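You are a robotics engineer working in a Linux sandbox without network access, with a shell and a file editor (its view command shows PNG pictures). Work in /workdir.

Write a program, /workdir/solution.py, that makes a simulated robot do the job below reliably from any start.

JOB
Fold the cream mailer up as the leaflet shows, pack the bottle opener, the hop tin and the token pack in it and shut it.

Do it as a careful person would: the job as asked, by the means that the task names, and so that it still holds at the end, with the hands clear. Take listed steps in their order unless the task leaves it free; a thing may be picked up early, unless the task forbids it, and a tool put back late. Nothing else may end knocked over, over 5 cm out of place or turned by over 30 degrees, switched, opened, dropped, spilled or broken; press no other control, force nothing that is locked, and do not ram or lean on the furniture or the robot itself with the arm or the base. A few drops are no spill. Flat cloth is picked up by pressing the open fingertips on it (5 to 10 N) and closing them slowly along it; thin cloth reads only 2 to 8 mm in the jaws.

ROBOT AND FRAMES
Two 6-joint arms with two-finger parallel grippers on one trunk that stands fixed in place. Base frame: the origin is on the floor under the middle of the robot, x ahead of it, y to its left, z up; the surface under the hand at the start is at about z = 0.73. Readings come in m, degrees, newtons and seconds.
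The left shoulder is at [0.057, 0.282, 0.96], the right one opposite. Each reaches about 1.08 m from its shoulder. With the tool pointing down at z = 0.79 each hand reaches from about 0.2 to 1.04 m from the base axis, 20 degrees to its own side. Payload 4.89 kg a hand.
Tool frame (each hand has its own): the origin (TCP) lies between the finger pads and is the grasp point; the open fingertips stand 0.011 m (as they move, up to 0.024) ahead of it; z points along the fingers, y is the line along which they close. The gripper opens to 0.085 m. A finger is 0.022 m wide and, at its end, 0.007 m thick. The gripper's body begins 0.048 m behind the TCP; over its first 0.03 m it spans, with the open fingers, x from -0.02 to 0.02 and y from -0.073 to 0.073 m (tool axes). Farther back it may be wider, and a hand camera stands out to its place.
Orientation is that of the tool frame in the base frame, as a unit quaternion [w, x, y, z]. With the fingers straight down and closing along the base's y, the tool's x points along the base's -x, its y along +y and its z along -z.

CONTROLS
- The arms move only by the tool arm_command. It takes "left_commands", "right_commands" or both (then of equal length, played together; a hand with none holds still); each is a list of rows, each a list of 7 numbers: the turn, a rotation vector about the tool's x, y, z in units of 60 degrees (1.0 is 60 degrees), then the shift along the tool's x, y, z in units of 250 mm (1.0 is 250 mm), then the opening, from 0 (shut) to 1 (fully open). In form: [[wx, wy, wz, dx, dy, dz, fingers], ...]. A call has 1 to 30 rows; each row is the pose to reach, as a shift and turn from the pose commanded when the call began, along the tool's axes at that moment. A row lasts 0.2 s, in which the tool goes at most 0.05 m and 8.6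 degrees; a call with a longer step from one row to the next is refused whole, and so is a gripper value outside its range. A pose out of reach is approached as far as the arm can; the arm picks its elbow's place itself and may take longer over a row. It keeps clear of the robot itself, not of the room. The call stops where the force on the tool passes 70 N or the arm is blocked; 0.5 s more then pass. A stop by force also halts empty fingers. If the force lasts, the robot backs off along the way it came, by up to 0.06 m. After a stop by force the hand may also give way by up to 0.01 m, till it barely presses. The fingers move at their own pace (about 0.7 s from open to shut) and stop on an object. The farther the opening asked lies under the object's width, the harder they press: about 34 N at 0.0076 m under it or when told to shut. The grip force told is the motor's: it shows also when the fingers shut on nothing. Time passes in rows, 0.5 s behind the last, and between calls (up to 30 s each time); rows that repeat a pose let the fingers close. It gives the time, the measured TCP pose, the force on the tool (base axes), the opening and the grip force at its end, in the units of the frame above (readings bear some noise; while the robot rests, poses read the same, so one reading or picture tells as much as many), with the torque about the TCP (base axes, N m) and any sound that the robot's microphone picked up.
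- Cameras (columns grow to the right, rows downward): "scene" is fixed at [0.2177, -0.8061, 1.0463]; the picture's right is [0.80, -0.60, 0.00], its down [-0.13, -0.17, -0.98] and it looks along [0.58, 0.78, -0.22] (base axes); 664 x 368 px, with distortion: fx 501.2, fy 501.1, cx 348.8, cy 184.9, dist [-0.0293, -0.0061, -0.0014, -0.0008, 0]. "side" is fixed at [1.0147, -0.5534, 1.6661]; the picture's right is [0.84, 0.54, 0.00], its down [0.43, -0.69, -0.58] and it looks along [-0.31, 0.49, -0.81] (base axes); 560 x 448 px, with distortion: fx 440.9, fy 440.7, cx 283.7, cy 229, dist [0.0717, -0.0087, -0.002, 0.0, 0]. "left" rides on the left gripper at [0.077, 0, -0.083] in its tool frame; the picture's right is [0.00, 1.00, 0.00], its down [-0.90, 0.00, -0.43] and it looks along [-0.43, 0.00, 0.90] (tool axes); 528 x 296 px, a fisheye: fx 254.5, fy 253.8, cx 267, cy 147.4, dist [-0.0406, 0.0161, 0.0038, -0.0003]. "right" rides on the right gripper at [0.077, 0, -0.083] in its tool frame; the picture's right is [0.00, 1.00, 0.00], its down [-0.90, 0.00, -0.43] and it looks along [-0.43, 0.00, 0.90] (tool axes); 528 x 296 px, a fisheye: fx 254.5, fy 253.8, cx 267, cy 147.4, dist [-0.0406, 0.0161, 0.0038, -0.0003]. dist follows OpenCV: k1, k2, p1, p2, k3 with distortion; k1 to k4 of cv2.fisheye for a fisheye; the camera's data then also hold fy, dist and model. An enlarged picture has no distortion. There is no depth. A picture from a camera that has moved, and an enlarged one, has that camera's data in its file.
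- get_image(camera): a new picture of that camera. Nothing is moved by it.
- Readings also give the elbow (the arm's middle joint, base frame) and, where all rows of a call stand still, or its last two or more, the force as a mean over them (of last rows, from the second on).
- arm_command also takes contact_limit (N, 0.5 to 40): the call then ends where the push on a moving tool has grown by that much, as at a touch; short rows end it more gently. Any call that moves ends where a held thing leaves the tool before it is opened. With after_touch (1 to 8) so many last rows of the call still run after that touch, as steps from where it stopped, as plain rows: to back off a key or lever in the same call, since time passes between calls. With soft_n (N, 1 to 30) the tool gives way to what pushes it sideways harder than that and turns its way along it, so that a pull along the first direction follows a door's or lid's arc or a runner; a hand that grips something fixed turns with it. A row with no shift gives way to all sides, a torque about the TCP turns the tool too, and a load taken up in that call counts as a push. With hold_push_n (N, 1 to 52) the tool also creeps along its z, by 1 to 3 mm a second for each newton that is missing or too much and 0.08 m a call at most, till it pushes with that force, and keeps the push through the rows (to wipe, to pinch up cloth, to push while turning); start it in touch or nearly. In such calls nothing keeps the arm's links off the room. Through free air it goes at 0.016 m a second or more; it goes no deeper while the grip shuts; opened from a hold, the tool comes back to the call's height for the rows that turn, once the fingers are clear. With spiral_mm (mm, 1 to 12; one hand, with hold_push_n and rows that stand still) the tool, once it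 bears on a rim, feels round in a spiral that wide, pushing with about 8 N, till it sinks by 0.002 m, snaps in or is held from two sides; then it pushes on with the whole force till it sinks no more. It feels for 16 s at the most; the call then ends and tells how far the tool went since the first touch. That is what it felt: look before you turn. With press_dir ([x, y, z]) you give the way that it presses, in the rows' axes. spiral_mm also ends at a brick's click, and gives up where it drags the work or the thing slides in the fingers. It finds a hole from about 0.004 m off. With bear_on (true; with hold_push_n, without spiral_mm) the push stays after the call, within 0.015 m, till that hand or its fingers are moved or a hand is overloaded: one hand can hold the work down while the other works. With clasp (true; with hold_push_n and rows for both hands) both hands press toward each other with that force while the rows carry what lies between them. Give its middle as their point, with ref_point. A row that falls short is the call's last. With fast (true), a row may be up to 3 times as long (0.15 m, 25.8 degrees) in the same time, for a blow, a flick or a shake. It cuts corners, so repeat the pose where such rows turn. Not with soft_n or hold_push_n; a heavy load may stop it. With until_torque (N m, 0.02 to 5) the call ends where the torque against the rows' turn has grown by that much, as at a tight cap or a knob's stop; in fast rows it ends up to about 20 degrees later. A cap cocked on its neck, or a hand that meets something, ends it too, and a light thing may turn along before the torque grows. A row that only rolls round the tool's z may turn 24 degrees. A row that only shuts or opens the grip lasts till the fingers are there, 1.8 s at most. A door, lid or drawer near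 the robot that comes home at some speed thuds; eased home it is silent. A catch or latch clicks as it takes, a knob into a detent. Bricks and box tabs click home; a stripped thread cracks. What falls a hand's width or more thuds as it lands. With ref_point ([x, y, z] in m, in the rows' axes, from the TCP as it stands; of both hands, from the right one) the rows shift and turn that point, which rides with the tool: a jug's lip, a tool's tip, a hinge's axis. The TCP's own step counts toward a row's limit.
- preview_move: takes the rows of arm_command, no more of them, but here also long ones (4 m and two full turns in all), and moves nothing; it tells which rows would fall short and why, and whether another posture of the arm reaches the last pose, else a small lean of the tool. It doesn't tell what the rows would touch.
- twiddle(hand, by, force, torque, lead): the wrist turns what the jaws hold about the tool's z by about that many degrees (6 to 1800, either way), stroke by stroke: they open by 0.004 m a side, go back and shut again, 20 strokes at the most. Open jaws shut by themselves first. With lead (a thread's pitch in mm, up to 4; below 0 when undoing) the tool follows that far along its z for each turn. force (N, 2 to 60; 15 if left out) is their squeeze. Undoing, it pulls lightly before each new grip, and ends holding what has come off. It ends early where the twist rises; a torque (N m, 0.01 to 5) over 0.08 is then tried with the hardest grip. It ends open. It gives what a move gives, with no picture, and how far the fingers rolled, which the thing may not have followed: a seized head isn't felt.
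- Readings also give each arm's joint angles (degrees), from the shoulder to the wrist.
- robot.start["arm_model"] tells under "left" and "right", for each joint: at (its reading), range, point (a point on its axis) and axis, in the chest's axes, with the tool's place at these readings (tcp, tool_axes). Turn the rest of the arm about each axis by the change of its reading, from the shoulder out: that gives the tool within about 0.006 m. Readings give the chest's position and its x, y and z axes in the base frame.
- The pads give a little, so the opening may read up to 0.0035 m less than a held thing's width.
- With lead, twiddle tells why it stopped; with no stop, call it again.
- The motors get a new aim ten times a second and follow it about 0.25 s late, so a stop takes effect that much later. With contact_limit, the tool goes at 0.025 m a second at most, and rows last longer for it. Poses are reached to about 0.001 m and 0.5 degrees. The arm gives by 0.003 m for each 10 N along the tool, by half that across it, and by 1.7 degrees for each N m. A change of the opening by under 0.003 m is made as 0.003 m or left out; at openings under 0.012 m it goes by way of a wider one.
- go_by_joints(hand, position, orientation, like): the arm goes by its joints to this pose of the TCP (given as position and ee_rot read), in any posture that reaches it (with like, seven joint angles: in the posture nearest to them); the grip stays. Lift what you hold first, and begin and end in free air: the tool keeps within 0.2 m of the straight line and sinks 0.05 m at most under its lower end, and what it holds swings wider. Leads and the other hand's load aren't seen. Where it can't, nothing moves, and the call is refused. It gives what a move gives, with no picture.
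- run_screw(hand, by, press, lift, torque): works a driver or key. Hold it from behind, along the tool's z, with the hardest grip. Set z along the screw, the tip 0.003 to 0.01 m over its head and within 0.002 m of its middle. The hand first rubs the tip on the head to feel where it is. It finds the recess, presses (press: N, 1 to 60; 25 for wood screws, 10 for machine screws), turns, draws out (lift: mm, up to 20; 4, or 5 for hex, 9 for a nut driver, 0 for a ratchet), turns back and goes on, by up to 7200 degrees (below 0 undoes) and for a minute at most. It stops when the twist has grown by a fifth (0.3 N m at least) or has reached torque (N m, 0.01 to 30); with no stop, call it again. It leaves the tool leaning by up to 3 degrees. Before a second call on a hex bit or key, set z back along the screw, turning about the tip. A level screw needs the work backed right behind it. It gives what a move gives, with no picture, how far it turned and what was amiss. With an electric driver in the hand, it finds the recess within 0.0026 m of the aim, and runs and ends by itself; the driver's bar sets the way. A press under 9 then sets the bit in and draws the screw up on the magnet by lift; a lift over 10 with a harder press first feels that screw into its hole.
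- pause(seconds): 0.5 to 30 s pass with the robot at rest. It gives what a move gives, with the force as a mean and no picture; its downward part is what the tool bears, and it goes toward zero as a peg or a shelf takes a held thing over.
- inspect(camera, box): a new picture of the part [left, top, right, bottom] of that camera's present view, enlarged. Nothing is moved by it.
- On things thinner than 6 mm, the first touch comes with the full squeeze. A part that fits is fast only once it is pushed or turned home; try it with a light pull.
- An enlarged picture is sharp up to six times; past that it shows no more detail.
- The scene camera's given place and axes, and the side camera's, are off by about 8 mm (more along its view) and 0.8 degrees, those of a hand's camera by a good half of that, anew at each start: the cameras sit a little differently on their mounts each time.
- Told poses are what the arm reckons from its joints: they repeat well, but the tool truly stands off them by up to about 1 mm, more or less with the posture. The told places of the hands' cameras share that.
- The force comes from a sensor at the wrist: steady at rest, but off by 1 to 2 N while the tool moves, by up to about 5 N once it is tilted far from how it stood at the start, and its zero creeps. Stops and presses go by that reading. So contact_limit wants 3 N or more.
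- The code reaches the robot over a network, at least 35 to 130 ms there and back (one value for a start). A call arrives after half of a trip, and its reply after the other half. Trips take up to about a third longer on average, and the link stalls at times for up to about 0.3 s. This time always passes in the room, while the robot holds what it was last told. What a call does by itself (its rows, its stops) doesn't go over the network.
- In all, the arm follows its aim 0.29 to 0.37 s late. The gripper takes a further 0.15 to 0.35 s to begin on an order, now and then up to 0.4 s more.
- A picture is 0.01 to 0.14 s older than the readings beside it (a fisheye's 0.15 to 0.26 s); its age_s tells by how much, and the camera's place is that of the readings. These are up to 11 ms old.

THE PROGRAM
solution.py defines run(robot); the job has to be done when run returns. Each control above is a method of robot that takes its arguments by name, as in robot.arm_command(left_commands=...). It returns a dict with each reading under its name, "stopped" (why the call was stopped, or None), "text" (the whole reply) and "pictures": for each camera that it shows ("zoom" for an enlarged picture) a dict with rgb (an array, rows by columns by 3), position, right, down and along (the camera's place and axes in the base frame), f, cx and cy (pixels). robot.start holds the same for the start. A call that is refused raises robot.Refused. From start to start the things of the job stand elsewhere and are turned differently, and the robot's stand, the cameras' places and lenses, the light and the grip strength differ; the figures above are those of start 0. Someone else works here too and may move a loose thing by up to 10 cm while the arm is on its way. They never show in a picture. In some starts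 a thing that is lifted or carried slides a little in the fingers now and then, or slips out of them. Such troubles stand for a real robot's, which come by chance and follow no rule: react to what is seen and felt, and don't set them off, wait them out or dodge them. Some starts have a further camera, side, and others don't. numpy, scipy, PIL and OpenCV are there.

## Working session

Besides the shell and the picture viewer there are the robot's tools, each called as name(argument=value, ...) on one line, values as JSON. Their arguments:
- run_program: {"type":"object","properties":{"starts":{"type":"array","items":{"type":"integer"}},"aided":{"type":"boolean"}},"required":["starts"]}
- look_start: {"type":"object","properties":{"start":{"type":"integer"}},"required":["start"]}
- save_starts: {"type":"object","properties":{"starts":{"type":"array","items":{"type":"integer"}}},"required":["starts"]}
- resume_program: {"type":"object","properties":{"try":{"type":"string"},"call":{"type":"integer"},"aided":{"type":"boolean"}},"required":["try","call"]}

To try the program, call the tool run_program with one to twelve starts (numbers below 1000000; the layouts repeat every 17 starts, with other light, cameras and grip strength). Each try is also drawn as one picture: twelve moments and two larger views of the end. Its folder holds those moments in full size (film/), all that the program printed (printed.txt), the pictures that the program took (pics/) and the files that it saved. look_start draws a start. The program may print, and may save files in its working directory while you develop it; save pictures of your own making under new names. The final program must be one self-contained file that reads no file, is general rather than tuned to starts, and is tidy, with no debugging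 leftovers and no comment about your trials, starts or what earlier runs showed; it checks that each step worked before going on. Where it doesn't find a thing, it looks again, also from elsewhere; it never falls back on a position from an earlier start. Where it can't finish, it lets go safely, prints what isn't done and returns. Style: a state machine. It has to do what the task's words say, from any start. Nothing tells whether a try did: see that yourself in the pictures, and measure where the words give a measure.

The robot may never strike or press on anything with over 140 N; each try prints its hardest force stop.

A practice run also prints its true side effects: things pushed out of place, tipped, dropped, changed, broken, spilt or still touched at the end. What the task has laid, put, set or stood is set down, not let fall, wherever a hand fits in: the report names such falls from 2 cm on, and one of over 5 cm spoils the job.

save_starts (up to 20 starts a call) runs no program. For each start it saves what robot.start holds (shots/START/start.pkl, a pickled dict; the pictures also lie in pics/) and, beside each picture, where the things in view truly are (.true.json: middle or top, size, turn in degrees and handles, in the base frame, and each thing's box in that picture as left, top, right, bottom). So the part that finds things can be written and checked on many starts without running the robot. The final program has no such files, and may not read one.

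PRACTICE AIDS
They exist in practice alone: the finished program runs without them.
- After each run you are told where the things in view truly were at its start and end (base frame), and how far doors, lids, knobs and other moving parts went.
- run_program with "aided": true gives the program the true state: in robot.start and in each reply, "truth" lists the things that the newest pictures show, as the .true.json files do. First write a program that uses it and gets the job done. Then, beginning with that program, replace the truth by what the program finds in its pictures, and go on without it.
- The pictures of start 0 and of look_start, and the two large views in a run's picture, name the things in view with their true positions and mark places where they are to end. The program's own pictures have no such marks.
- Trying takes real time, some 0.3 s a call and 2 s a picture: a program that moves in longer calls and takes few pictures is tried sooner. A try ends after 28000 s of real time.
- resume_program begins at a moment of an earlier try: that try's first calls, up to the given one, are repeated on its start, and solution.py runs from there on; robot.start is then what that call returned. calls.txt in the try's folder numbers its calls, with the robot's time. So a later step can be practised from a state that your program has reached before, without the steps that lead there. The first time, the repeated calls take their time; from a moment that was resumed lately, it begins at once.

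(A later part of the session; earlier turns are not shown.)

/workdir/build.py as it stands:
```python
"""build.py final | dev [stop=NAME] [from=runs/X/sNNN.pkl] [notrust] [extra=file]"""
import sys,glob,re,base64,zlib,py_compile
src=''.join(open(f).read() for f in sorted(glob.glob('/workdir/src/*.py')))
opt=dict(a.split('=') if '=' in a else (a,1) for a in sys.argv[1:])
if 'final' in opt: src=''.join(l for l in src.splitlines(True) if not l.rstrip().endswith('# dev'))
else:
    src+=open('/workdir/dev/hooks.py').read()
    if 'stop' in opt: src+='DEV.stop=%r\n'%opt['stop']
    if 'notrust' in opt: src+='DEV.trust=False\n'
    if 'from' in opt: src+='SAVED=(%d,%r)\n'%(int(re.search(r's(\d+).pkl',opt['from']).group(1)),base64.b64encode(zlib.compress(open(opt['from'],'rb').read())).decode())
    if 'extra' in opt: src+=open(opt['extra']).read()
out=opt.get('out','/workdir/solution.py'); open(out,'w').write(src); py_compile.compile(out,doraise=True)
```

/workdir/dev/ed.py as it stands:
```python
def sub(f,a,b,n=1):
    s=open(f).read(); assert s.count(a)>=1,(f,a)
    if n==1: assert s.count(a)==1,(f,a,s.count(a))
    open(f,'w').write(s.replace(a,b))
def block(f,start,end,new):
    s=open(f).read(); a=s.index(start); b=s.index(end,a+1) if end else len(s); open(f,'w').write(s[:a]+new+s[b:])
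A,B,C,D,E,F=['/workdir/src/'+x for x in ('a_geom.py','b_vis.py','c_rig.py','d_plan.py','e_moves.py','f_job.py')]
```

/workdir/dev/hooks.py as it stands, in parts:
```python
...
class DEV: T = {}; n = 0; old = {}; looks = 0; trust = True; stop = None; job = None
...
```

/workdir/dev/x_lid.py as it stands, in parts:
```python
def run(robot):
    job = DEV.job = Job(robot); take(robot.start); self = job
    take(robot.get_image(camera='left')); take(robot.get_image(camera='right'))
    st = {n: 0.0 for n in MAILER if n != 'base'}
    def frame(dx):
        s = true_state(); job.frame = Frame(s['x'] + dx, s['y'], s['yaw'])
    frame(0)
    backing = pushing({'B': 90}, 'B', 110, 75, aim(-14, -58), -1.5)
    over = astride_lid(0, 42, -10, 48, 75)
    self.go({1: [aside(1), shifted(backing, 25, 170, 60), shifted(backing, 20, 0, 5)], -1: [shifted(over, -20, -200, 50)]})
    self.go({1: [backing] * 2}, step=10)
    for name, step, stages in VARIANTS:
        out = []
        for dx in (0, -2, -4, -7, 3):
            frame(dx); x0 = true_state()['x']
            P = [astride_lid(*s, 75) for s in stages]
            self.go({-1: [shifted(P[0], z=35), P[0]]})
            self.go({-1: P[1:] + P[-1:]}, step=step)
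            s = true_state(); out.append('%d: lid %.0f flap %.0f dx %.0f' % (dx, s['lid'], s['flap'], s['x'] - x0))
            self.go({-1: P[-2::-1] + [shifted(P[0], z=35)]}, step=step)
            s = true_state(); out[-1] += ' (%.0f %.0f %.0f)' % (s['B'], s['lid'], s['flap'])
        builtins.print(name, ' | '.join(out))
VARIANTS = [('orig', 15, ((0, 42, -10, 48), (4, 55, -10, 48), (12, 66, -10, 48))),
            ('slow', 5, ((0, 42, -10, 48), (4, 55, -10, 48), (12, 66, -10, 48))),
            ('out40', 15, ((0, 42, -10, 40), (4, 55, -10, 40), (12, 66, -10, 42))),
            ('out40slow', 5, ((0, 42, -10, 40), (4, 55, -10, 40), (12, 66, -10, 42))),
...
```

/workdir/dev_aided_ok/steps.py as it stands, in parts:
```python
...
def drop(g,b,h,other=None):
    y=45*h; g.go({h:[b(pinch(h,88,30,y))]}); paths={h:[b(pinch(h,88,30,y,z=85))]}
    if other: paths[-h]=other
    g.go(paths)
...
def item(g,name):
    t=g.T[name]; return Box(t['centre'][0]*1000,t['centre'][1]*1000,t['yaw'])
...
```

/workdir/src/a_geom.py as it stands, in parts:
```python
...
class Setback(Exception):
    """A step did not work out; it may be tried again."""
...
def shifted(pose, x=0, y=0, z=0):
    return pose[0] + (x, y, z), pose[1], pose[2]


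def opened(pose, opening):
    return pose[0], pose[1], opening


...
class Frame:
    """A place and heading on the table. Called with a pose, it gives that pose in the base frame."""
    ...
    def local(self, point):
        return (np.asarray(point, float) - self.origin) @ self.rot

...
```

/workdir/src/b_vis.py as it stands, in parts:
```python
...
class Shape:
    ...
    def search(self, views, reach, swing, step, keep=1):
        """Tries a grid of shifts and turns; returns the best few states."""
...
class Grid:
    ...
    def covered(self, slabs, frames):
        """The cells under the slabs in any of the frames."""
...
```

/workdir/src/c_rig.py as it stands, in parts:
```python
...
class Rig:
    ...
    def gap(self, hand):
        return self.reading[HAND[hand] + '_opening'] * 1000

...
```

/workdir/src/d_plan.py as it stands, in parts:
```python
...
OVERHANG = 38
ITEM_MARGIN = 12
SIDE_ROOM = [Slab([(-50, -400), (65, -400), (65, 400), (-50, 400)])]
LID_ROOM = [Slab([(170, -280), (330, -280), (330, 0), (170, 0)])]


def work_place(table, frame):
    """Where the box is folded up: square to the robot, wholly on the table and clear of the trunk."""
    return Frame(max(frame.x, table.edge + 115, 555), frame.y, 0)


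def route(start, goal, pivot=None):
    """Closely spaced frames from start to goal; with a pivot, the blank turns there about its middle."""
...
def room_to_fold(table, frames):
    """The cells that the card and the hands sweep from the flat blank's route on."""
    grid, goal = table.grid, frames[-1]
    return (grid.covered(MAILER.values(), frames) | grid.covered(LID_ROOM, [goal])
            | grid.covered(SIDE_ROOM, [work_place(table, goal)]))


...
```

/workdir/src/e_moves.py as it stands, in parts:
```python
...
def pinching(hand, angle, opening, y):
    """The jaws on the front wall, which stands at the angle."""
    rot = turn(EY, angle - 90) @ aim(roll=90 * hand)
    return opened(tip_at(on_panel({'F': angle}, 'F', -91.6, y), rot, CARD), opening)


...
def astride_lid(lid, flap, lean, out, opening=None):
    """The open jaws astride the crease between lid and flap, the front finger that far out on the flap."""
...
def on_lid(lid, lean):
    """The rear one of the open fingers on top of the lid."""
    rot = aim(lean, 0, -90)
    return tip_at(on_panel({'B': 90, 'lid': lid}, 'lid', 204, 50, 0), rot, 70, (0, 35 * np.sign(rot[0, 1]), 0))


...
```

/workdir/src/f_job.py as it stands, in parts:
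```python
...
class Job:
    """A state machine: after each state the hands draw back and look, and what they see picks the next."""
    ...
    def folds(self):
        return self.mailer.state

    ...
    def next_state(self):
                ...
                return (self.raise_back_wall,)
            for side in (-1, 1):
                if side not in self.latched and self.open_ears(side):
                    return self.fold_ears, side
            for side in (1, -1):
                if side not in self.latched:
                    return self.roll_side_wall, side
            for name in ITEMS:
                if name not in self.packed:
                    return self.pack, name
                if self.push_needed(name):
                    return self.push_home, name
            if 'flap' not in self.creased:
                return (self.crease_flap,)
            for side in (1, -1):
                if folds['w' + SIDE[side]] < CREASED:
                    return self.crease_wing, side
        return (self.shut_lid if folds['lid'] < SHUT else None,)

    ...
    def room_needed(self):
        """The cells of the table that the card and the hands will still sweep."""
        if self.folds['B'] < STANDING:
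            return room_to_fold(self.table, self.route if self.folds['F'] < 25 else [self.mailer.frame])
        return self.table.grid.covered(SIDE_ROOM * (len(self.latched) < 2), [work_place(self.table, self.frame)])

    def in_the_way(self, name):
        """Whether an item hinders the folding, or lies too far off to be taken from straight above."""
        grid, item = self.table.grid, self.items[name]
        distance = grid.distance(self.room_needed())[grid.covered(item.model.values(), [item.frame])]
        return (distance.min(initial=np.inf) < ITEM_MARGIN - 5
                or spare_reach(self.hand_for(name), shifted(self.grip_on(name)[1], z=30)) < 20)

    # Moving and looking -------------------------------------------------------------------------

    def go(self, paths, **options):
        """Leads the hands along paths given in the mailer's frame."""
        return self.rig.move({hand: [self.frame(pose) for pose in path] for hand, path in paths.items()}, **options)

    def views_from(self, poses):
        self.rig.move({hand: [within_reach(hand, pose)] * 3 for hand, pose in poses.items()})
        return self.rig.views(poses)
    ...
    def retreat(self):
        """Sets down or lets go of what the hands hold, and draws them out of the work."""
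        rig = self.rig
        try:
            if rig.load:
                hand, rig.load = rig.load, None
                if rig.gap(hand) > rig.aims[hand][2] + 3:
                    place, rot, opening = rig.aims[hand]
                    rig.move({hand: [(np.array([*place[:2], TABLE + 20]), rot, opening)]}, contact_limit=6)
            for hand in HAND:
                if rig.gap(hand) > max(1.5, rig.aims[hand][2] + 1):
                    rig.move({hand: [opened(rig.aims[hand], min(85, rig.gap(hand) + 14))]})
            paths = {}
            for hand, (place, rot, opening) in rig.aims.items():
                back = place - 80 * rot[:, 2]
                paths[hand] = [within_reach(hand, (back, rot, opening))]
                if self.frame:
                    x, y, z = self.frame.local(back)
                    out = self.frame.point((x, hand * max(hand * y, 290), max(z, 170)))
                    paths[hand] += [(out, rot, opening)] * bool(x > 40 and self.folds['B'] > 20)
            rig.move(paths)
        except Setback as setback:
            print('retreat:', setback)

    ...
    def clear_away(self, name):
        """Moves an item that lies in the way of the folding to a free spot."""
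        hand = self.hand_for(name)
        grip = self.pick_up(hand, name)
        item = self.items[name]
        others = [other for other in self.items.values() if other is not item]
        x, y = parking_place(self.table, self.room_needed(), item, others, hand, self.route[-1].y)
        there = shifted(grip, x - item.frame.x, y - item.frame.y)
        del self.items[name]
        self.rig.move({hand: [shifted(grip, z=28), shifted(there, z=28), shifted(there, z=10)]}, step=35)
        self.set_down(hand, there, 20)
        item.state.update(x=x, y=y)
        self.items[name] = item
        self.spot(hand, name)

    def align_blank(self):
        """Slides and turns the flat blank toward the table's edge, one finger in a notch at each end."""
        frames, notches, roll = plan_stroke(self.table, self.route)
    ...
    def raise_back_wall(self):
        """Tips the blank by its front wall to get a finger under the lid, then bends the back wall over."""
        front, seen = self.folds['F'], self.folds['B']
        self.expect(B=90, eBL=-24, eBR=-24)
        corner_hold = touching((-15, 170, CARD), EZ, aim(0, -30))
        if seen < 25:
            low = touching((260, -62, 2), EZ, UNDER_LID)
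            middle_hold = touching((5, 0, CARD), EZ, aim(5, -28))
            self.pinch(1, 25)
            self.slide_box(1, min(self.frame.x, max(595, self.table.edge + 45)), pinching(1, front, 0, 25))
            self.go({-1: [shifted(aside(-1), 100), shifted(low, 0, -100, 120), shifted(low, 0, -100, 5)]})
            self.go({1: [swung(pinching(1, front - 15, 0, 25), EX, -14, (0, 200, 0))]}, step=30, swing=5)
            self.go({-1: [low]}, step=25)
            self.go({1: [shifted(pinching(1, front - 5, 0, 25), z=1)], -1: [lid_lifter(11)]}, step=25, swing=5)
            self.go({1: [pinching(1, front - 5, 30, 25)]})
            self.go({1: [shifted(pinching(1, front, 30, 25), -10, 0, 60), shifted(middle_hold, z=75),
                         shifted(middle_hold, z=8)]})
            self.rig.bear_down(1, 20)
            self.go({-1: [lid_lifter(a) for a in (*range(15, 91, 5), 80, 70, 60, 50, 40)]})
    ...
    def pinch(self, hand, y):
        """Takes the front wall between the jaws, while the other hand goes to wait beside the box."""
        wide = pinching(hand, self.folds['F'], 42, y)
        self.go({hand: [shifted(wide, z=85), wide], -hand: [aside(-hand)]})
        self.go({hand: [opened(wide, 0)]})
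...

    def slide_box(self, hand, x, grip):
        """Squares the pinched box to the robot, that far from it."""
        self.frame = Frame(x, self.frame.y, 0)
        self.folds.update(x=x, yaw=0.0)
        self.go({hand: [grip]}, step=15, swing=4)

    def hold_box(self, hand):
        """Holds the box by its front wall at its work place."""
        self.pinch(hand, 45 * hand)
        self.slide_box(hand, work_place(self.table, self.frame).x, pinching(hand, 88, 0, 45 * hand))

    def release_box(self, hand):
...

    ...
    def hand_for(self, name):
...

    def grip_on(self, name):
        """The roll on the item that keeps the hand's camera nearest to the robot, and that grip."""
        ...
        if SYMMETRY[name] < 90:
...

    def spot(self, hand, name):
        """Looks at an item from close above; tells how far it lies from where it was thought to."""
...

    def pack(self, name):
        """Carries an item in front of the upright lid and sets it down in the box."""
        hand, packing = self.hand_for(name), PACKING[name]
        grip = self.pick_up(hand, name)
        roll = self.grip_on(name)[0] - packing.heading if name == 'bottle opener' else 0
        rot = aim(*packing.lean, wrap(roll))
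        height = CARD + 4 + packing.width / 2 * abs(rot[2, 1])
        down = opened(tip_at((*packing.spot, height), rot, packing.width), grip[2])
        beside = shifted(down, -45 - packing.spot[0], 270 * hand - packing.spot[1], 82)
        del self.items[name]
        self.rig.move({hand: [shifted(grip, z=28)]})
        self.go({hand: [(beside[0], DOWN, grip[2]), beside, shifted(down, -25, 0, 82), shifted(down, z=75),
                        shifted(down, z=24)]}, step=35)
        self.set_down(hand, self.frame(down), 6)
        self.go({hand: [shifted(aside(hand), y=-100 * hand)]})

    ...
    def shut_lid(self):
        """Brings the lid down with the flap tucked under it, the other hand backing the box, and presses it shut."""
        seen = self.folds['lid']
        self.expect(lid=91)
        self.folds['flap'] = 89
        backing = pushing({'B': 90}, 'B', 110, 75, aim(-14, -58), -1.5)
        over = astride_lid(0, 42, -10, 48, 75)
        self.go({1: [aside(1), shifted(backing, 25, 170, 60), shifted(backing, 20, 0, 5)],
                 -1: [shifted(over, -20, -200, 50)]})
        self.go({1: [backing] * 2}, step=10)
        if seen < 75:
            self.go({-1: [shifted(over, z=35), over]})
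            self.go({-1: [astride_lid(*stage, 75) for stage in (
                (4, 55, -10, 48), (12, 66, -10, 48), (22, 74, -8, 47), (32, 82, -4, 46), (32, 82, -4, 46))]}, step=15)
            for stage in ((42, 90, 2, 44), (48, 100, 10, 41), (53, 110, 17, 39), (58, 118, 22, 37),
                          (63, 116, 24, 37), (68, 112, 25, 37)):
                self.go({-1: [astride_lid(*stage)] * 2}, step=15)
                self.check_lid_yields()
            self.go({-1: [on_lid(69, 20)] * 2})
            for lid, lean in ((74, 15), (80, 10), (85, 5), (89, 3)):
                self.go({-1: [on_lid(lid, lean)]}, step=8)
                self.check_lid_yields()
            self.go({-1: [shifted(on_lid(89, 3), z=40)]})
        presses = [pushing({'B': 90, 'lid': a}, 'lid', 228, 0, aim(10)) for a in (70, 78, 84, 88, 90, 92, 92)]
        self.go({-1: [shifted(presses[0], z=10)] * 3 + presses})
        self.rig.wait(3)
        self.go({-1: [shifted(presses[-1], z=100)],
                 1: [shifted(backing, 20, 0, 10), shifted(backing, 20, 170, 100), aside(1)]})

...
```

resume_program(try="052_start390", call=268, aided=true)

```text
start 390: the program ran to its end; ended at 714 s after 79 calls; force stops 0; side effects: none; picture: runs/056_start390/film.png
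truly, at the start (base frame, m): cream mailer middle [0.673, 0.059, 0.731], turned -61.0 degrees; bottle opener middle [0.698, 0.429, 0.739], turned -13.0 degrees; cream mailer inside top [0.677, 0.061, 0.733], turned -61.0 degrees; hop tin middle [0.848, 0.42, 0.739], turned -122.0 degrees; token pack middle [0.704, -0.313, 0.739], turned 86.0 degrees; cream mailer left inner wall middle [0.575, 0.238, 0.731], turned to 0.0 degrees (shut 90.0, open 0.0); cream mailer left back ear middle [0.692, 0.215, 0.731], turned to 0.0 degrees (shut 90.0, open 0.0); cream mailer left lid wing middle [0.78, 0.249, 0.731], turned to 0.0 degrees (shut 90.0, open 0.0); cream mailer right front ear middle [0.654, -0.097, 0.731], turned to -0.0 degrees (shut 90.0, open 0.0); cream mailer left wall top middle [0.592, 0.208, 0.731], turned to 0.0 degrees (shut 90.0, open 0.0); cream mailer front wall middle [0.592, 0.014, 0.731], turned to 0.0 degrees (shut 90.0, open 0.0); cream mailer left outer wall middle [0.608, 0.177, 0.731], turned to 0.0 degrees (shut 90.0, open 0.0); cream mailer right outer wall middle [0.738, -0.059, 0.731], turned to 0.0 degrees (shut 90.0, open 0.0); cream mailer right wall top middle [0.755, -0.09, 0.731], turned to 0.0 degrees (shut 90.0, open 0.0); cream mailer right inner wall middle [0.771, -0.12, 0.731], turned to 0.0 degrees (shut 90.0, open 0.0); cream mailer left front ear middle [0.532, 0.127, 0.731], turned to -0.0 degrees (shut 90.0, open 0.0)
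truly, at the end (base frame, m): cream mailer middle [0.625, -0.001, 0.731], turned -89.0 degrees; bottle opener middle [0.664, 0.003, 0.742], turned -89.0 degrees; cream mailer inside top [0.629, -0.001, 0.733], turned -89.0 degrees; hop tin middle [0.605, 0.058, 0.742], turned -117.0 degrees; token pack middle [0.606, -0.028, 0.742], turned 90.0 degrees; cream mailer left lid wing middle [0.651, 0.09, 0.851], turned to 91.2 degrees (shut 90.0, open 0.0); cream mailer left wall top middle [0.624, 0.099, 0.795], turned to 86.3 degrees (shut 90.0, open 0.0); cream mailer left outer wall middle [0.624, 0.102, 0.763], turned to 89.6 degrees (shut 90.0, open 0.0); cream mailer back wall middle [0.685, -0.001, 0.763], turned to 91.2 degrees (shut 90.0, open 0.0); cream mailer tuck flap middle [0.645, -0.001, 0.932], turned to 38.0 degrees (shut 90.0, open 0.0); cream mailer lid middle [0.675, -0.001, 0.854], turned to 8.1 degrees (shut 90.0, open 0.0); cream mailer front wall middle [0.563, -0.002, 0.763], turned to 89.5 degrees (shut 90.0, open 0.0); cream mailer right lid wing middle [0.653, -0.093, 0.851], turned to 91.6 degrees (shut 90.0, open 0.0); cream mailer right inner wall middle [0.626, -0.098, 0.763], turned to 86.9 degrees (shut 90.0, open 0.0); cream mailer right wall top middle [0.626, -0.102, 0.794], turned to 92.5 degrees (shut 90.0, open 0.0); cream mailer right outer wall middle [0.626, -0.105, 0.763], turned to 89.6 degrees (shut 90.0, open 0.0)
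truly, parts that move: cream mailer left inner wall turns from 90 (shut) to 0 (open) degrees: 0 at the start, 0 to 93 on the way, 93 at the end; cream mailer left back ear turns from 90 (shut) to 0 (open) degrees: 0 at the start, 0 to 0 on the way, 0 at the end; cream mailer left lid wing turns from 90 (shut) to 0 (open) degrees: 0 at the start, 0 to 91.3 on the way, 91.2 at the end; cream mailer right front ear turns from 90 (shut) to 0 (open) degrees: -0 at the start, -0 to -0 on the way, -0 at the end; cream mailer left wall top turns from 90 (shut) to 0 (open) degrees: 0 at the start, 0 to 86.3 on the way, 86.3 at the end; cream mailer front wall turns from 90 (shut) to 0 (open) degrees: 0 at the start, 0 to 89.5 on the way, 89.5 at the end; cream mailer left outer wall turns from 90 (shut) to 0 (open) degrees: 0 at the start, 0 to 89.6 on the way, 89.6 at the end; cream mailer right outer wall turns from 90 (shut) to 0 (open) degrees: 0 at the start, 0 to 89.6 on the way, 89.6 at the end
orig 0: lid -0 flap 38 dx 0 (89 -1 35) | -2: lid 1 flap 35 dx 0 (89 -1 34) | -4: lid 1 flap 34 dx 0 (90 0 34) | -7: lid 2 flap 34 dx 0 (90 1 34) | 3: lid 13 flap 60 dx 0 (91 2 38)
slow 0: lid 14 flap 58 dx 0 (91 2 38) | -2: lid 14 flap 57 dx 0 (91 2 38) | -4: lid 15 flap 58 dx 0 (91 2 38) | -7: lid 15 flap 57 dx 0 (91 3 38) | 3: lid 14 flap 57 dx 0 (91 3 38)
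out40 0: lid 16 flap 52 dx 0 (91 4 38) | -2: lid 16 flap 52 dx 0 (91 4 38) | -4: lid 17 flap 51 dx 0 (91 5 38) | -7: lid 18 flap 50 dx 0 (91 6 38) | 3: lid 16 flap 48 dx 0 (91 6 38)
out40slow 0: lid 16 flap 50 dx 0 (91 6 38) | -2: lid 18 flap 48 dx 0 (91 6 38) | -4: lid 18 flap 49 dx 0 (91 7 38) | -7: lid 18 flap 48 dx 0 (91 7 38) | 3: lid 17 flap 47 dx 0 (91 7 38)
down 0: lid 18 flap 48 dx 0 (91 7 38) | -2: lid 19 flap 47 dx 0 (91 7 38) | -4: lid 19 flap 47 dx 0 (91 8 38) | -7: lid 20 flap 46 dx 0 (91 8 38) | 3: lid 18 flap 45 dx 0 (91 8 38)
```

```bash
cd /workdir && python3 - <<'EOF'
s=open('dev/x_lid.py').read()
s=s[:s.index('VARIANTS = [')]+'''VARIANTS = [('orig', 15, ((0, 42, -10, 48), (4, 55, -10, 48), (12, 66, -10, 48))),
            ('out40', 15, ((0, 42, -10, 40), (4, 55, -10, 40), (12, 66, -10, 42)))]
'''
s=s.replace("for dx in (0, -2, -4, -7, 3)","for dx in (-4, -7)")
open('dev/x_lid.py','w').write(s)
EOF
python3 build.py dev extra=dev/x_lid.py
```

```text
(no output)
```

resume_program(try="052_start390", call=268, aided=true)

```text
start 390: the program ran to its end; ended at 566 s after 16 calls; force stops 0; side effects: none; picture: runs/057_start390/film.png
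truly, at the start (base frame, m): cream mailer middle [0.673, 0.059, 0.731], turned -61.0 degrees; bottle opener middle [0.698, 0.429, 0.739], turned -13.0 degrees; cream mailer inside top [0.677, 0.061, 0.733], turned -61.0 degrees; hop tin middle [0.848, 0.42, 0.739], turned -122.0 degrees; token pack middle [0.704, -0.313, 0.739], turned 86.0 degrees; cream mailer left inner wall middle [0.575, 0.238, 0.731], turned to 0.0 degrees (shut 90.0, open 0.0); cream mailer left back ear middle [0.692, 0.215, 0.731], turned to 0.0 degrees (shut 90.0, open 0.0); cream mailer left lid wing middle [0.78, 0.249, 0.731], turned to 0.0 degrees (shut 90.0, open 0.0); cream mailer right front ear middle [0.654, -0.097, 0.731], turned to -0.0 degrees (shut 90.0, open 0.0); cream mailer left wall top middle [0.592, 0.208, 0.731], turned to 0.0 degrees (shut 90.0, open 0.0); cream mailer front wall middle [0.592, 0.014, 0.731], turned to 0.0 degrees (shut 90.0, open 0.0); cream mailer left outer wall middle [0.608, 0.177, 0.731], turned to 0.0 degrees (shut 90.0, open 0.0); cream mailer right outer wall middle [0.738, -0.059, 0.731], turned to 0.0 degrees (shut 90.0, open 0.0); cream mailer right wall top middle [0.755, -0.09, 0.731], turned to 0.0 degrees (shut 90.0, open 0.0); cream mailer right inner wall middle [0.771, -0.12, 0.731], turned to 0.0 degrees (shut 90.0, open 0.0); cream mailer left front ear middle [0.532, 0.127, 0.731], turned to -0.0 degrees (shut 90.0, open 0.0)
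truly, at the end (base frame, m): cream mailer middle [0.625, -0.002, 0.731], turned -90.0 degrees; bottle opener middle [0.664, 0.003, 0.742], turned -89.0 degrees; cream mailer inside top [0.629, -0.002, 0.733], turned -90.0 degrees; hop tin middle [0.605, 0.058, 0.742], turned -117.0 degrees; token pack middle [0.606, -0.028, 0.742], turned 90.0 degrees; cream mailer left lid wing middle [0.655, 0.09, 0.853], turned to 91.2 degrees (shut 90.0, open 0.0); cream mailer left wall top middle [0.624, 0.099, 0.795], turned to 86.3 degrees (shut 90.0, open 0.0); cream mailer left outer wall middle [0.624, 0.102, 0.763], turned to 89.6 degrees (shut 90.0, open 0.0); cream mailer tuck flap middle [0.654, -0.001, 0.934], turned to 38.0 degrees (shut 90.0, open 0.0); cream mailer back wall middle [0.686, -0.001, 0.763], turned to 91.2 degrees (shut 90.0, open 0.0); cream mailer lid middle [0.679, -0.001, 0.854], turned to 4.4 degrees (shut 90.0, open 0.0); cream mailer front wall middle [0.563, -0.002, 0.763], turned to 89.4 degrees (shut 90.0, open 0.0); cream mailer right lid wing middle [0.656, -0.093, 0.853], turned to 91.7 degrees (shut 90.0, open 0.0); cream mailer right inner wall middle [0.626, -0.098, 0.763], turned to 86.8 degrees (shut 90.0, open 0.0); cream mailer right wall top middle [0.626, -0.102, 0.794], turned to 92.5 degrees (shut 90.0, open 0.0); cream mailer right outer wall middle [0.626, -0.105, 0.763], turned to 89.6 degrees (shut 90.0, open 0.0)
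truly, parts that move: cream mailer left inner wall turns from 90 (shut) to 0 (open) degrees: 0 at the start, 0 to 93 on the way, 93 at the end; cream mailer left back ear turns from 90 (shut) to 0 (open) degrees: 0 at the start, 0 to 0 on the way, 0 at the end; cream mailer left lid wing turns from 90 (shut) to 0 (open) degrees: 0 at the start, 0 to 91.3 on the way, 91.2 at the end; cream mailer right front ear turns from 90 (shut) to 0 (open) degrees: -0 at the start, -0 to -0 on the way, -0 at the end; cream mailer left wall top turns from 90 (shut) to 0 (open) degrees: 0 at the start, 0 to 86.3 on the way, 86.3 at the end; cream mailer front wall turns from 90 (shut) to 0 (open) degrees: 0 at the start, 0 to 89.4 on the way, 89.4 at the end; cream mailer left outer wall turns from 90 (shut) to 0 (open) degrees: 0 at the start, 0 to 89.6 on the way, 89.6 at the end; cream mailer right outer wall turns from 90 (shut) to 0 (open) degrees: 0 at the start, 0 to 89.6 on the way, 89.6 at the end
orig -4: lid 1 flap 37 dx 0 (90 -0 35) | -7: lid 2 flap 35 dx 0 (90 0 35)
out40 -4: lid 16 flap 55 dx 0 (91 3 38) | -7: lid 17 flap 52 dx 0 (91 4 38)
```

```bash
cd /workdir && sed -n 1,372p src/b_vis.py
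```

```text
# ---------------------------------------------------------------------------------------------
# Pictures
# ---------------------------------------------------------------------------------------------

OWN_FINGERS = np.array([(-25, 14), (25, 14), (42, 36), (50, 80), (92, 72), (215, 160),
                        (-215, 160), (-92, 72), (-50, 80), (-42, 36)])


def sample(image, pixels):
    flat = pixels.reshape(-1, 2).astype(np.float32)
    padded = np.resize(flat, (len(flat) // 512 + 1, 512, 2))
    values = cv2.remap(image, padded, None, cv2.INTER_LINEAR, borderMode=cv2.BORDER_CONSTANT)
    return values.reshape(-1, *image.shape[2:])[:len(flat)].reshape(*pixels.shape[:-1], *image.shape[2:])


class Camera:
    """What is learnt about a hand's camera: how it sits off its told place, and how it shows the table."""

    def __init__(self):
        self.mount = np.zeros(6)
        self.table = None


class View:
    """A picture of a hand's camera, taken with the fingers shut."""

    def __init__(self, picture, camera):
        self.lens, self.camera, self.mount = picture, camera, camera.mount
        self.told_origin = np.array(picture['position']) * 1000
        self.told_axes = np.array([picture['right'], picture['down'], picture['along']])
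        self.colour = np.log(cv2.GaussianBlur(picture['rgb'].astype(np.float32), (0, 0), 0.6) + 10)
        height, width = self.colour.shape[:2]
        centre = np.array([picture['cx'], picture['cy']])
        self.clear = np.zeros((height, width), np.float32)
        cv2.circle(self.clear, tuple(map(int, centre)), int(picture['f']), 1, -1)
        cv2.fillPoly(self.clear, [(OWN_FINGERS * picture['f'] / 254.5 + centre).astype(np.int32)], 0)
        self.clear[:2] = self.clear[-2:] = 0
        gx, gy = (cv2.Sobel(self.colour, cv2.CV_32F, *order) / 8 for order in ((1, 0), (0, 1)))
        tensor = np.dstack([(gx * gx).mean(2), (gx * gy).mean(2), (gy * gy).mean(2)]) * self.clear[..., None]
        self.tensors = {blur: cv2.GaussianBlur(tensor, (0, 0), blur) if blur else tensor for blur in (0, 1.5, 3)}

    @property
    def origin(self):
        return self.told_origin + self.mount[:3] @ self.told_axes

    def project(self, points):
        seen = (points - self.origin) @ (turn(self.mount[3:], 1) @ self.told_axes).T
        off_axis = np.hypot(seen[..., 0], seen[..., 1]) + 1e-9
        angle = np.arctan2(off_axis, seen[..., 2])
        radius = angle * np.polyval([*self.lens['dist'][3::-1], 1], np.minimum(angle, 1.3) ** 2)
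        scale = (radius / off_axis)[..., None] * (self.lens['f'], self.lens['fy'])
        return seen[..., :2] * scale + (self.lens['cx'], self.lens['cy'])

    def project_edges(self, points, along):
        """The pixels of edge points, and the unit normals of the edges there."""
        pixels = self.project(points)
        step = self.project(points + along) - pixels
        return pixels, step[..., ::-1] * (1, -1) / (np.linalg.norm(step, axis=-1, keepdims=True) + 1e-9)

    def contrast(self, pixels, normals, blur=0):
        """How much more the colour changes across the normals than along the edge."""
        xx, xy, yy = np.moveaxis(sample(self.tensors[blur], pixels), -1, 0)
        across = xx * normals[..., 0] ** 2 + 2 * xy * normals[..., 0] * normals[..., 1] + yy * normals[..., 1] ** 2
        return np.sqrt(np.maximum(across - 1.5 * (xx + yy - across), 0))

    def colours(self, points):
        """The log colours at the points, and whether they are in clear view."""
        pixels = self.project(points)
        return sample(self.colour, pixels), sample(self.clear, pixels) > 0.99

    def learn_table_colour(self):
        """Takes the warmer half of what lies in the middle of the reach for the table."""
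        x, y = np.meshgrid(np.arange(560, 900, 10.0), np.arange(-450, 560, 10.0))
        colours, clear = self.colours(np.dstack([x, y, np.full_like(x, TABLE)]))
        colours = colours[clear]
        warmth = colours[:, 0] - colours[:, 2]
        self.camera.table = np.median(colours[warmth > np.percentile(warmth, 45)], 0)


class Shape:
    """A model of slabs with its place (x, y, yaw, z) and fold angles, to be matched with views."""

    def __init__(self, model, state):
        self.model, self.state = model, dict(state)

    @property
    def frame(self):
        return Frame(self.state['x'], self.state['y'], self.state['yaw'], self.state.get('z', 0))

    def rims(self):
        """Points along all slab edges with their directions and outward normals, in the shape's frame."""
        parts = []
        for name, slab in self.model.items():
            rot, shift = placement(self.state, name, self.model)
            middle = slab.rim * (1, 1, 0) + (0, 0, np.mean(slab.z))
            parts.append(np.hstack([slab.rim @ rot.T + shift, slab.along @ rot.T, slab.outward @ rot.T,
                                    (middle + 2.5 * slab.outward) @ rot.T + shift]))
        return np.split(np.vstack(parts), 4, axis=1)

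    def hidden(self, points, view):
        """Which of the points, given in the shape's frame, the shape hides from the view."""
        eye = self.frame.local(view.origin)
        hidden = np.zeros(len(points), bool)
        for name, slab in self.model.items():
            rot, shift = placement(self.state, name, self.model)
            start, end = (points - shift) @ rot, (eye - shift) @ rot
            for level in slab.z:
                part = (level - start[:, 2]) / (end[2] - start[:, 2] + 1e-9)
                hidden |= (part > 1e-4) & (part < 1) & slab.covers(start + part[:, None] * (end - start))
        return hidden

    def showing(self, views, names=None):
        """For each view, the indices of the rim points that should show as edges in it."""
        points, _, outward, beside = self.rims()
        free = np.concatenate([np.full(len(slab.rim), names is None or name in names)
                               for name, slab in self.model.items()])
        for name, slab in self.model.items():
            rot, shift = placement(self.state, name, self.model)
            local = (beside - shift) @ rot
            free &= ~(slab.covers(local, 0.3) & (local[:, 2] > slab.z[0] - 0.3) & (local[:, 2] < slab.z[1] + 0.3))
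        free = np.flatnonzero(free)
        chosen = []
        for view in views:
            clear = sample(view.clear, view.project(self.frame.point(points[free]))) > 0.99
            chosen.append(free[clear & ~self.hidden(points[free] + 0.2 * outward[free], view)])
        return chosen

    def edges(self, views, chosen):
        points, along, _, _ = self.rims()
        frame = self.frame
        return [view.project_edges(frame.point(points[k]), along[k] @ frame.rot.T) for view, k in zip(views, chosen)]

    def support(self, views, names=None, blur=0):
        """From 0 to 1, how well the pictures bear out the edges that should show."""
        values = np.concatenate([view.contrast(*edge, blur)
                                 for view, edge in zip(views, self.edges(views, self.showing(views, names)))])
        return float((values / (values + 0.04)).sum() / (len(values) + 8))

    def search(self, views, reach, swing, step, keep=1):
        """Tries a grid of shifts and turns; returns the best few states."""
        points, along, _, _ = self.rims()
        chosen = [k[::max(1, len(k) // 90)] for k in self.showing(views)]
        line = np.arange(-reach, reach + 0.1, step)
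        shifts = np.array([(dx, dy, 0) for dx in line for dy in line])
        yaw_step = np.degrees(step / np.linalg.norm(points[:, :2], axis=1).max()) * 1.2
        found = []
        for dyaw in np.linspace(-swing, swing, 2 * int(np.ceil(swing / yaw_step)) + 1):
            frame = Frame(self.state['x'], self.state['y'], self.state['yaw'] + dyaw, self.state.get('z', 0))
            score = np.zeros(len(shifts))
            for view, k in zip(views, chosen):
                if len(k):
                    normals = view.project_edges(frame.point(points[k]), along[k] @ frame.rot.T)[1]
                    pixels = view.project(frame.point(points[k]) + shifts[:, None])
                    values = view.contrast(pixels, normals, 3 if step > 5 else 1.5)
                    score += (values / (values + 0.04)).sum(1)
            best = score.argmax()
            found.append((score[best], dict(self.state, x=frame.x + shifts[best, 0], y=frame.y + shifts[best, 1],
                                            yaw=frame.yaw)))
        return [state for _, state in sorted(found, key=lambda pair: -pair[0])[:keep]]

    def scan(self, views, fold, angles, names):
        """Sets a fold to the angle at which the named panels match best; near its old angle, if in doubt."""
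        scores = [Shape(self.model, {**self.state, fold: a}).support(views, names, 1.5)
                  + 0.06 * (abs(a - self.state[fold]) < 12) for a in angles]
        self.state[fold] = float(angles[int(np.argmax(scores))])

    def fit(self, views, keys=('x', 'y', 'yaw'), windows=(6, 4, 3, 2), mounts=()):
        """Pulls the edges onto the pictures' by adjusting the keys of the state and any camera mounts."""
        slots = [(self.state, key) for key in keys] + [(mount, k) for mount in mounts for k in range(6)]
        spreads = np.array([20.0] * len(keys) + [3, 3, 3, 0.5, 0.5, 0.5] * len(mounts))
        for key in keys:
            self.state.setdefault(key, 0.0)
        prior = np.array([holder[key] for holder, key in slots[:len(keys)]] + [0.0] * 6 * len(mounts))
        for window in windows:
            chosen = self.showing(views)
            edges = self.edges(views, chosen)
            steps = np.arange(-window, window + 0.1, 0.25)
            misses, weights = [], []
            for view, (pixels, normals) in zip(views, edges):
                profile = view.contrast(pixels[:, None] + steps[:, None] * normals[:, None], normals[:, None])
                profile = profile * np.exp(-0.5 * (steps / (1.2 * window)) ** 2)
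                peak = profile.max(1, keepdims=True)
                near = np.abs(steps - steps[profile.argmax(1)][:, None]) < 1.3
                mass = np.maximum(profile - 0.6 * peak, 0) * near + 1e-9
                misses.append((mass * steps).sum(1) / mass.sum(1))
                weights.append(peak[:, 0] ** 2 / (peak[:, 0] ** 2 + 0.05 ** 2))
            misses, weights = np.concatenate(misses), np.concatenate(weights)
            slopes = []
            for holder, key in slots:
                holder[key] += 0.05
                slopes.append(np.concatenate([((moved[0] - pixels) * normals).sum(1) / 0.05 for moved, (pixels, normals)
                                              in zip(self.edges(views, chosen), edges)]))
                holder[key] -= 0.05
            slopes = np.array(slopes).T
            drift = np.array([holder[key] for holder, key in slots]) - prior
            change = np.zeros(len(slots))
            for _ in range(5):
                robust = 0.3 * weights / (1 + ((misses - slopes @ change) / (0.3 * window)) ** 2)
                change = np.linalg.solve(slopes.T * robust @ slopes + np.diag(spreads ** -2),
                                         slopes.T * robust @ misses - drift / spreads ** 2)
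            for (holder, key), delta in zip(slots, change):
                holder[key] += delta
        return self


class Grid:
    """Square cells over the table, rows along x and columns along y."""

    def __init__(self, low=(250, -800), high=(1150, 850), cell=5.0):
        self.low, self.cell = np.array(low, float), cell
        self.x, self.y = np.meshgrid(*(np.arange(a, b, cell) for a, b in zip(low, high)), indexing='ij')

    def tints(self, view, height):
        """Red, green and blue against the table's colour at that height, and which cells the view shows."""
        colours, clear = view.colours(np.dstack([self.x, self.y, np.full_like(self.x, TABLE + height)]))
        return np.moveaxis(colours - view.camera.table, -1, 0), clear

    def evidence(self, views, height, measure):
        """A measure of the tints, held between -1 and 1 and averaged over the views."""
        total, count = 0.0, 1e-3
        for view in views:
            tints, clear = self.tints(view, height)
            total, count = total + np.clip(measure(*tints), -1, 1) * clear, count + clear
        return (total / count).astype(np.float32)

    def covered(self, slabs, frames):
        """The cells under the slabs in any of the frames."""
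        mask = np.zeros(self.x.shape, np.uint8)
        for frame in frames:
            for slab in slabs:
                corners = (slab.corners @ frame.rot[:2, :2].T + frame.origin[:2] - self.low) / self.cell
                cv2.fillPoly(mask, [np.round(corners[:, ::-1] * 8).astype(np.int32)], 1, shift=3)
        return mask > 0

    def distance(self, mask):
        """From each cell to the nearest cell of the mask."""
        return cv2.distanceTransform((~mask).astype(np.uint8), cv2.DIST_L2, 5).clip(0, 1e3) * self.cell

    def match(self, evidence, model, yaws, allowed=True):
        """Where and how turned a model has most evidence inside its outline and least around it."""
        size = np.ceil(max(np.hypot(*slab.corners.T).max() for slab in model.values()) / self.cell + 6) * self.cell
        patch = Grid((-size, -size), (size + 1, size + 1), self.cell)
        best = (-np.inf, None)
        for yaw in yaws:
            inside = patch.covered(model.values(), [Frame(0, 0, yaw)])
            around = ~inside & (patch.distance(inside) <= 4 * self.cell)
            scores = sum(weight * cv2.filter2D(evidence, -1, (mask / mask.sum()).astype(np.float32),
                                               borderType=cv2.BORDER_CONSTANT)
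                         for mask, weight in ((inside, 0.5), (around, -0.5)))
            scores = np.where(allowed, scores, -1)
            k = np.unravel_index(scores.argmax(), scores.shape)
            if scores[k] > best[0]:
                best = (float(scores[k]), {'x': self.x[k], 'y': self.y[k], 'yaw': float(yaw)})
        return best


def like_table(red, green, blue):
    return 1 - np.sqrt(((blue - red) / 0.2) ** 2 + ((green - (red + blue) / 2) / 0.08) ** 2
                       + ((red + green + blue) / 2.1) ** 2)


def like_card(red, green, blue):
    return (blue - red) / 0.12 - 1.4


def like_pack(red, green, blue):
    glaring = np.minimum(((red + blue) / 2 - green - 0.06) / 0.05, (red + 0.2) / 0.1)
    return np.maximum((red - green - 0.35) / 0.25, glaring)


def like_tin(red, green, blue):
    return (green - (red + blue) / 2 - 0.25) / 0.15


def like_opener(red, green, blue):
    return np.min([(-green - 0.18) / 0.15, (blue - green) / 0.045 - 1, (0.17 - np.abs(red - green + 0.02)) / 0.05], 0)


LOOKS_LIKE = {'bottle opener': like_opener, 'token pack': like_pack, 'hop tin': like_tin}
SYMMETRY = {'bottle opener': 360, 'token pack': 180, 'hop tin': 18}


def find_blank(views):
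    grid = Grid(cell=6.0)
    _, state = grid.match(grid.evidence(views, CARD, like_card), MAILER, range(0, 360, 4))
    blank = Shape(MAILER, state)
    blank.state = blank.search(views, 9, 3, 3)[0]
    return blank.fit(views)


def carried_by(fold):
    """The panel of a fold and all that hang on it."""
    return [fold] + [name for child, slab in MAILER.items() if slab.parent == fold for name in carried_by(child)]


def track(mailer, views, loose):
    """The mailer as the views show it, from what was last known; the loose folds are sought anew."""
    for reach, swing, step, keep in ((15, 4, 3, 1), (120, 40, 8, 3)):
        states = mailer.search(views, reach, swing, step, keep)
        if keep > 1 and mailer.state['F'] < 25:
            states.append({**mailer.state, **find_blank(views).state})
        found = []
        for state in states:
            shape = Shape(MAILER, state).fit(views, windows=(step + 2, 4))
            for fold in loose:
                angles = range(-30 * fold.startswith('e'), 93 if fold == 'lid' else 121, 3)
                shape.scan(views, fold, angles, carried_by(fold))
                if fold == 'B':
                    shape.fit(views, ['x', 'y', 'yaw', 'B'], (4, 3))
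            found.append(shape.fit(views, ['x', 'y', 'yaw', *(fold for fold in loose if fold != 'lid')], (4, 3, 2)))
        best = max(found, key=lambda shape: shape.support(views))
        if best.support(views) > 0.4:
            return best
    raise Setback('the mailer is not where it was')


def find_item(name, views, grid, allowed=True, floor=0.0, heading=None):
    """The item's shape, or None where the allowed cells do not show it. A heading tells its likely way round."""
    model = ITEMS[name]
    body = {key: slab for key, slab in model.items() if key != 'head'}
    evidence = grid.evidence(views, floor + 16, LOOKS_LIKE[name])
    keys = ('x', 'y') if name == 'hop tin' else ('x', 'y', 'yaw')

    def merit(shape):
        likely = heading is not None and abs(wrap(shape.frame.yaw - heading)) < 90
        return shape.support(views, list(body)) + shape.support(views, ['head']) + 0.4 * likely

    for _ in range(3):
        score, state = grid.match(evidence, body, range(0, SYMMETRY[name], 10), allowed)
        if score < 0.28:
            return None
        guesses = [Shape(model, dict(state, z=floor))]
        if 'head' in model:
            x, y, _ = guesses[0].frame.point((-43, 0, 0))
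            guesses.append(Shape(model, dict(x=x, y=y, z=floor, yaw=state['yaw'] + 180)))
        shape = max((Shape(model, start).fit(views, keys, (4, 3, 2)) for guess in guesses
                     for start in guess.search(views, 9, 10 * ('yaw' in keys), 2, 7)), key=merit)
        shape.score = score, [round(shape.support(views, list(body)), 2)]  # dev
        if shape.support(views, list(body)) > 0.42:
            return shape
        allowed = allowed & (np.hypot(grid.x - state['x'], grid.y - state['y']) > 70)
    return None


class Table:
    """The table as the views show it: its near edge, its top, and what stands on it beside the job's things."""

    def __init__(self, views, blank):
        self.grid = grid = Grid()
        card = grid.distance(grid.covered(MAILER.values(), [blank.frame])) < 15
        xs, ys = grid.x[:, 0], grid.y[0]
        layers = [(view, like_table(*tints), clear) for view in views for tints, clear in [grid.tints(view, 0)]]
        rises = np.zeros(len(xs))
        for view, likeness, clear in layers:
            seen = clear & ~card & (np.abs(grid.y - blank.frame.y) < 450) & (grid.x < view.origin[0] + 10)
            values = np.clip(likeness, -0.5, 0.7)
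            for k in (1, 2, 3, 4, 5):
                rises[5:-5] += ((np.roll(values, -k, 0) - np.roll(values, k, 0))
                                * np.roll(seen, -k, 0) * np.roll(seen, k, 0)).sum(1)[5:-5]
        self.edge = float(xs[np.where(xs < blank.frame.x, rises, 0).argmax()])
        rows = (grid.x > self.edge + 20) & (grid.x < self.edge + 350)
        bare = np.where(card, 1, grid.evidence(views, 0, like_table))[rows[:, 0]]
        gaps = ys[np.percentile(bare, 60, axis=0) < 0.47]
        self.profile = np.percentile(bare, 60, axis=0)  # dev
        self.right = max(gaps[gaps < blank.frame.y - 200], default=ys[0])
        self.left = min(gaps[gaps > blank.frame.y + 200], default=ys[-1])
        self.top = (grid.x > self.edge) & (grid.x < self.edge + 600) & (grid.y > self.right) & (grid.y < self.left)
        strange = np.all([(likeness < -0.4) | ~clear for _, likeness, clear in layers], 0)
        strange &= ~card & (grid.distance(~self.top) > 20)
        _, labels, stats, _ = cv2.connectedComponentsWithStats(strange.astype(np.uint8))
        large = strange & (stats[labels, cv2.CC_STAT_AREA] * grid.cell ** 2 > 7000)
        self.obstacles = grid.distance(grid.distance(large) > 50) > 50
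```

```bash
cd /workdir && python3 - <<'EOF'
exec(open('/workdir/dev/ed.py').read())
sub(F,"""        self.folds['flap'] = 89
        backing""","""        backing""")
sub(F,"over = astride_lid(0, 42, -10, 48, 75)","over = astride_lid(0, 42, -10, 40, 75)")
sub(F,"""                (4, 55, -10, 48), (12, 66, -10, 48), (22, 74, -8, 47), (32, 82, -4, 46), (32, 82, -4, 46))]}, step=15)
""","""                (4, 55, -10, 40), (12, 66, -10, 42), (22, 74, -8, 44), (32, 82, -4, 45), (32, 82, -4, 45))]}, step=7)
            if self.rig.gap(-1) > 78.5:
                raise Setback('the flap slipped between the jaws')
""")
sub(F,"""            self.go({-1: [shifted(on_lid(89, 3), z=40)]})
""","""            self.go({-1: [shifted(on_lid(89, 3), z=40)]})
        self.folds['flap'] = 89
""")
sub(F,"back = place - 80 * rot[:, 2]","back = place - 140 * rot[:, 2]")
sub(F,"""                if name not in self.packed:
                    return self.pack, name
""","""                if name not in self.packed:
                    return self.make_room if self.crowded(name) else self.pack, name
""")
sub(F,"""    # Moving and looking ---""","""    def crowded(self, name):
        \"\"\"Whether an item lies so close to the folded box that the gripper has no room over it.\"\"\"
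        return len(self.latched) == 2 and box_distance(self.frame, self.grip_on(name)[1][0]) < HAND_ROOM

    # Moving and looking ---""")
sub(F,"""            self.slide_box(1, min(self.frame.x, max(595, self.table.edge + 45)), pinching(1, front, 0, 25))
""","""            self.slide_box(1, Frame(min(self.frame.x, max(595, self.table.edge + 45)), self.frame.y, 0),
                           pinching(1, front, 0, 25))
""")
sub(F,'''    def slide_box(self, hand, x, grip):
        """Squares the pinched box to the robot, that far from it."""
        self.frame = Frame(x, self.frame.y, 0)
        self.folds.update(x=x, yaw=0.0)
        self.go({hand: [grip]}, step=15, swing=4)

    def hold_box(self, hand):
        """Holds the box by its front wall at its work place."""
        self.pinch(hand, 45 * hand)
        self.slide_box(hand, work_place(self.table, self.frame).x, pinching(hand, 88, 0, 45 * hand))
''','''    def slide_box(self, hand, place, grip):
        """Slides the pinched box to the place."""
        self.frame = place
        self.folds.update(x=place.x, y=place.y, yaw=place.yaw)
        self.go({hand: [grip]}, step=15, swing=4)

    def hold_box(self, hand, place=None):
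        """Holds the box by its front wall at the place, or else at its work place."""
        self.pinch(hand, 45 * hand)
        self.slide_box(hand, place or work_place(self.table, self.frame, self.route[-1]),
                       pinching(hand, 88, 0, 45 * hand))
''')
sub(F,"""        return self.table.grid.covered(SIDE_ROOM * (len(self.latched) < 2), [work_place(self.table, self.frame)])
""","""        place = work_place(self.table, self.frame, self.route[-1])
        return self.table.grid.covered(SIDE_ROOM * (len(self.latched) < 2), [place])
""")
sub(F,"""            self.spot(hand, name)
        grip = within_reach""","""            self.spot(hand, name)
        if self.crowded(name):
            raise Setback('it lies too close to the box')
        grip = within_reach""")
sub(F,'''    def pack(self, name):''','''    def make_room(self, name):
        """Slides the box away from an item that lies too close to it."""
        holder = -self.hand_for(name)
        others = [item.frame.origin for other, item in self.items.items() if other != name]
        self.hold_box(holder, roomy_place(self.frame, self.grip_on(name)[1][0], others))
        self.release_box(holder)

    def pack(self, name):''')
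sub(D,'''def work_place(table, frame):
    """Where the box is folded up: square to the robot, wholly on the table and clear of the trunk."""
    return Frame(max(frame.x, table.edge + 115, 555), frame.y, 0)
''','''def work_place(table, frame, goal):
    """Where the box is folded up: square to the robot, wholly on the table, clear of the trunk and near the goal."""
    nearest = max(table.edge + 115, 555)
    return Frame(np.clip(frame.x, nearest, nearest + 25), np.clip(frame.y, goal.y - 45, goal.y + 45), 0)


def box_distance(frame, point):
    """How far a point lies from the walls of the folded box and from the wings of its upright lid."""
    x, y, _ = frame.local(point)
    return min(np.hypot(max(abs(x) - 65, 0), max(abs(y) - 106, 0)), np.hypot(x - 62, max(abs(y) - 146, 0)))


def roomy_place(frame, grip, others):
    """The nearest place for the box that leaves room for a hand at the grip and stays off the other items."""
    shifts = sorted(((x, y) for x in range(0, 101, 10) for y in range(-160, 161, 10)), key=np.linalg.norm)
    for x, y in shifts:
        place = Frame(frame.x + x, frame.y + y, 0)
        if box_distance(place, grip) > HAND_ROOM + 12 and all(box_distance(place, other) > 65 for other in others):
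            return place
    raise Setback('there is no room to slide the box to')
''')
sub(D,"[work_place(table, goal)]","[work_place(table, goal, goal)]")
sub(D,"ITEM_MARGIN = 12\n","ITEM_MARGIN = 12\nHAND_ROOM = 92\n")
EOF
grep -n "work_place\|slide_box" src/*.py | cut -c1-150
cat > dev/x_drop.py <<'EOF'

DROPS = [('bottle opener', 150), ('bottle opener', 90), ('bottle opener', 50), ('bottle opener', 15), ('hop tin', 140), ('hop tin', 100), ('hop tin', 70), ('hop tin', 40),
         ('token pack', -140), ('token pack', -100), ('token pack', -60), ('token pack', -30)]
STARTS = [392, 396, 397, 398, 409, 413, 414, 415, 426, 430, 431, 432]
_go = Job.go
def go(self, paths, **o):
    f = sys._getframe(1)
    if f.f_code.co_name == 'pack' and self.rig.load and DEV.drop and f.f_locals['name'] == DEV.drop[0]:
        hand = self.rig.load; p = paths[hand]; y = abs(DEV.drop[1]) * hand; DEV.drop = None
        k = np.clip((y - p[1][0][1]) / (p[2][0][1] - p[1][0][1]), 0, 1); mid = (p[1][0] + (p[2][0] - p[1][0]) * k, p[1][1], p[1][2])
        _go(self, {hand: p[:2] + [mid]}, **o); self.rig.load = None
        _go(self, {hand: [opened(mid, min(85, mid[2] + 20))]})
        raise Setback('forced drop at %.0f' % y)
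    return _go(self, paths, **o)
Job.go = go
_m = re.search(r'start(\d+)', os.getcwd())
DEV.drop = DROPS[STARTS.index(int(_m.group(1)))] if _m and int(_m.group(1)) in STARTS else None
EOF
python3 build.py dev notrust extra=dev/x_drop.py; grep -n "getcwd" dev/*.py | head -3
```

```text
src/d_plan.py:14:def work_place(table, frame, goal):
src/d_plan.py:54:            | grid.covered(SIDE_ROOM, [work_place(table, goal, goal)]))
src/f_job.py:102:        place = work_place(self.table, self.frame, self.route[-1])
src/f_job.py:312:            self.slide_box(1, Frame(min(self.frame.x, max(595, self.table.edge + 45)), self.frame.y, 0),
src/f_job.py:348:    def slide_box(self, hand, place, grip):
src/f_job.py:357:        self.slide_box(hand, place or work_place(self.table, self.frame, self.route[-1]),
dev/core.py:121:    g=Rig(robot); g.key=int(__import__('os').getcwd().split('start')[-1])
dev/x_drop.py:16:_m = re.search(r'start(\d+)', os.getcwd())
```

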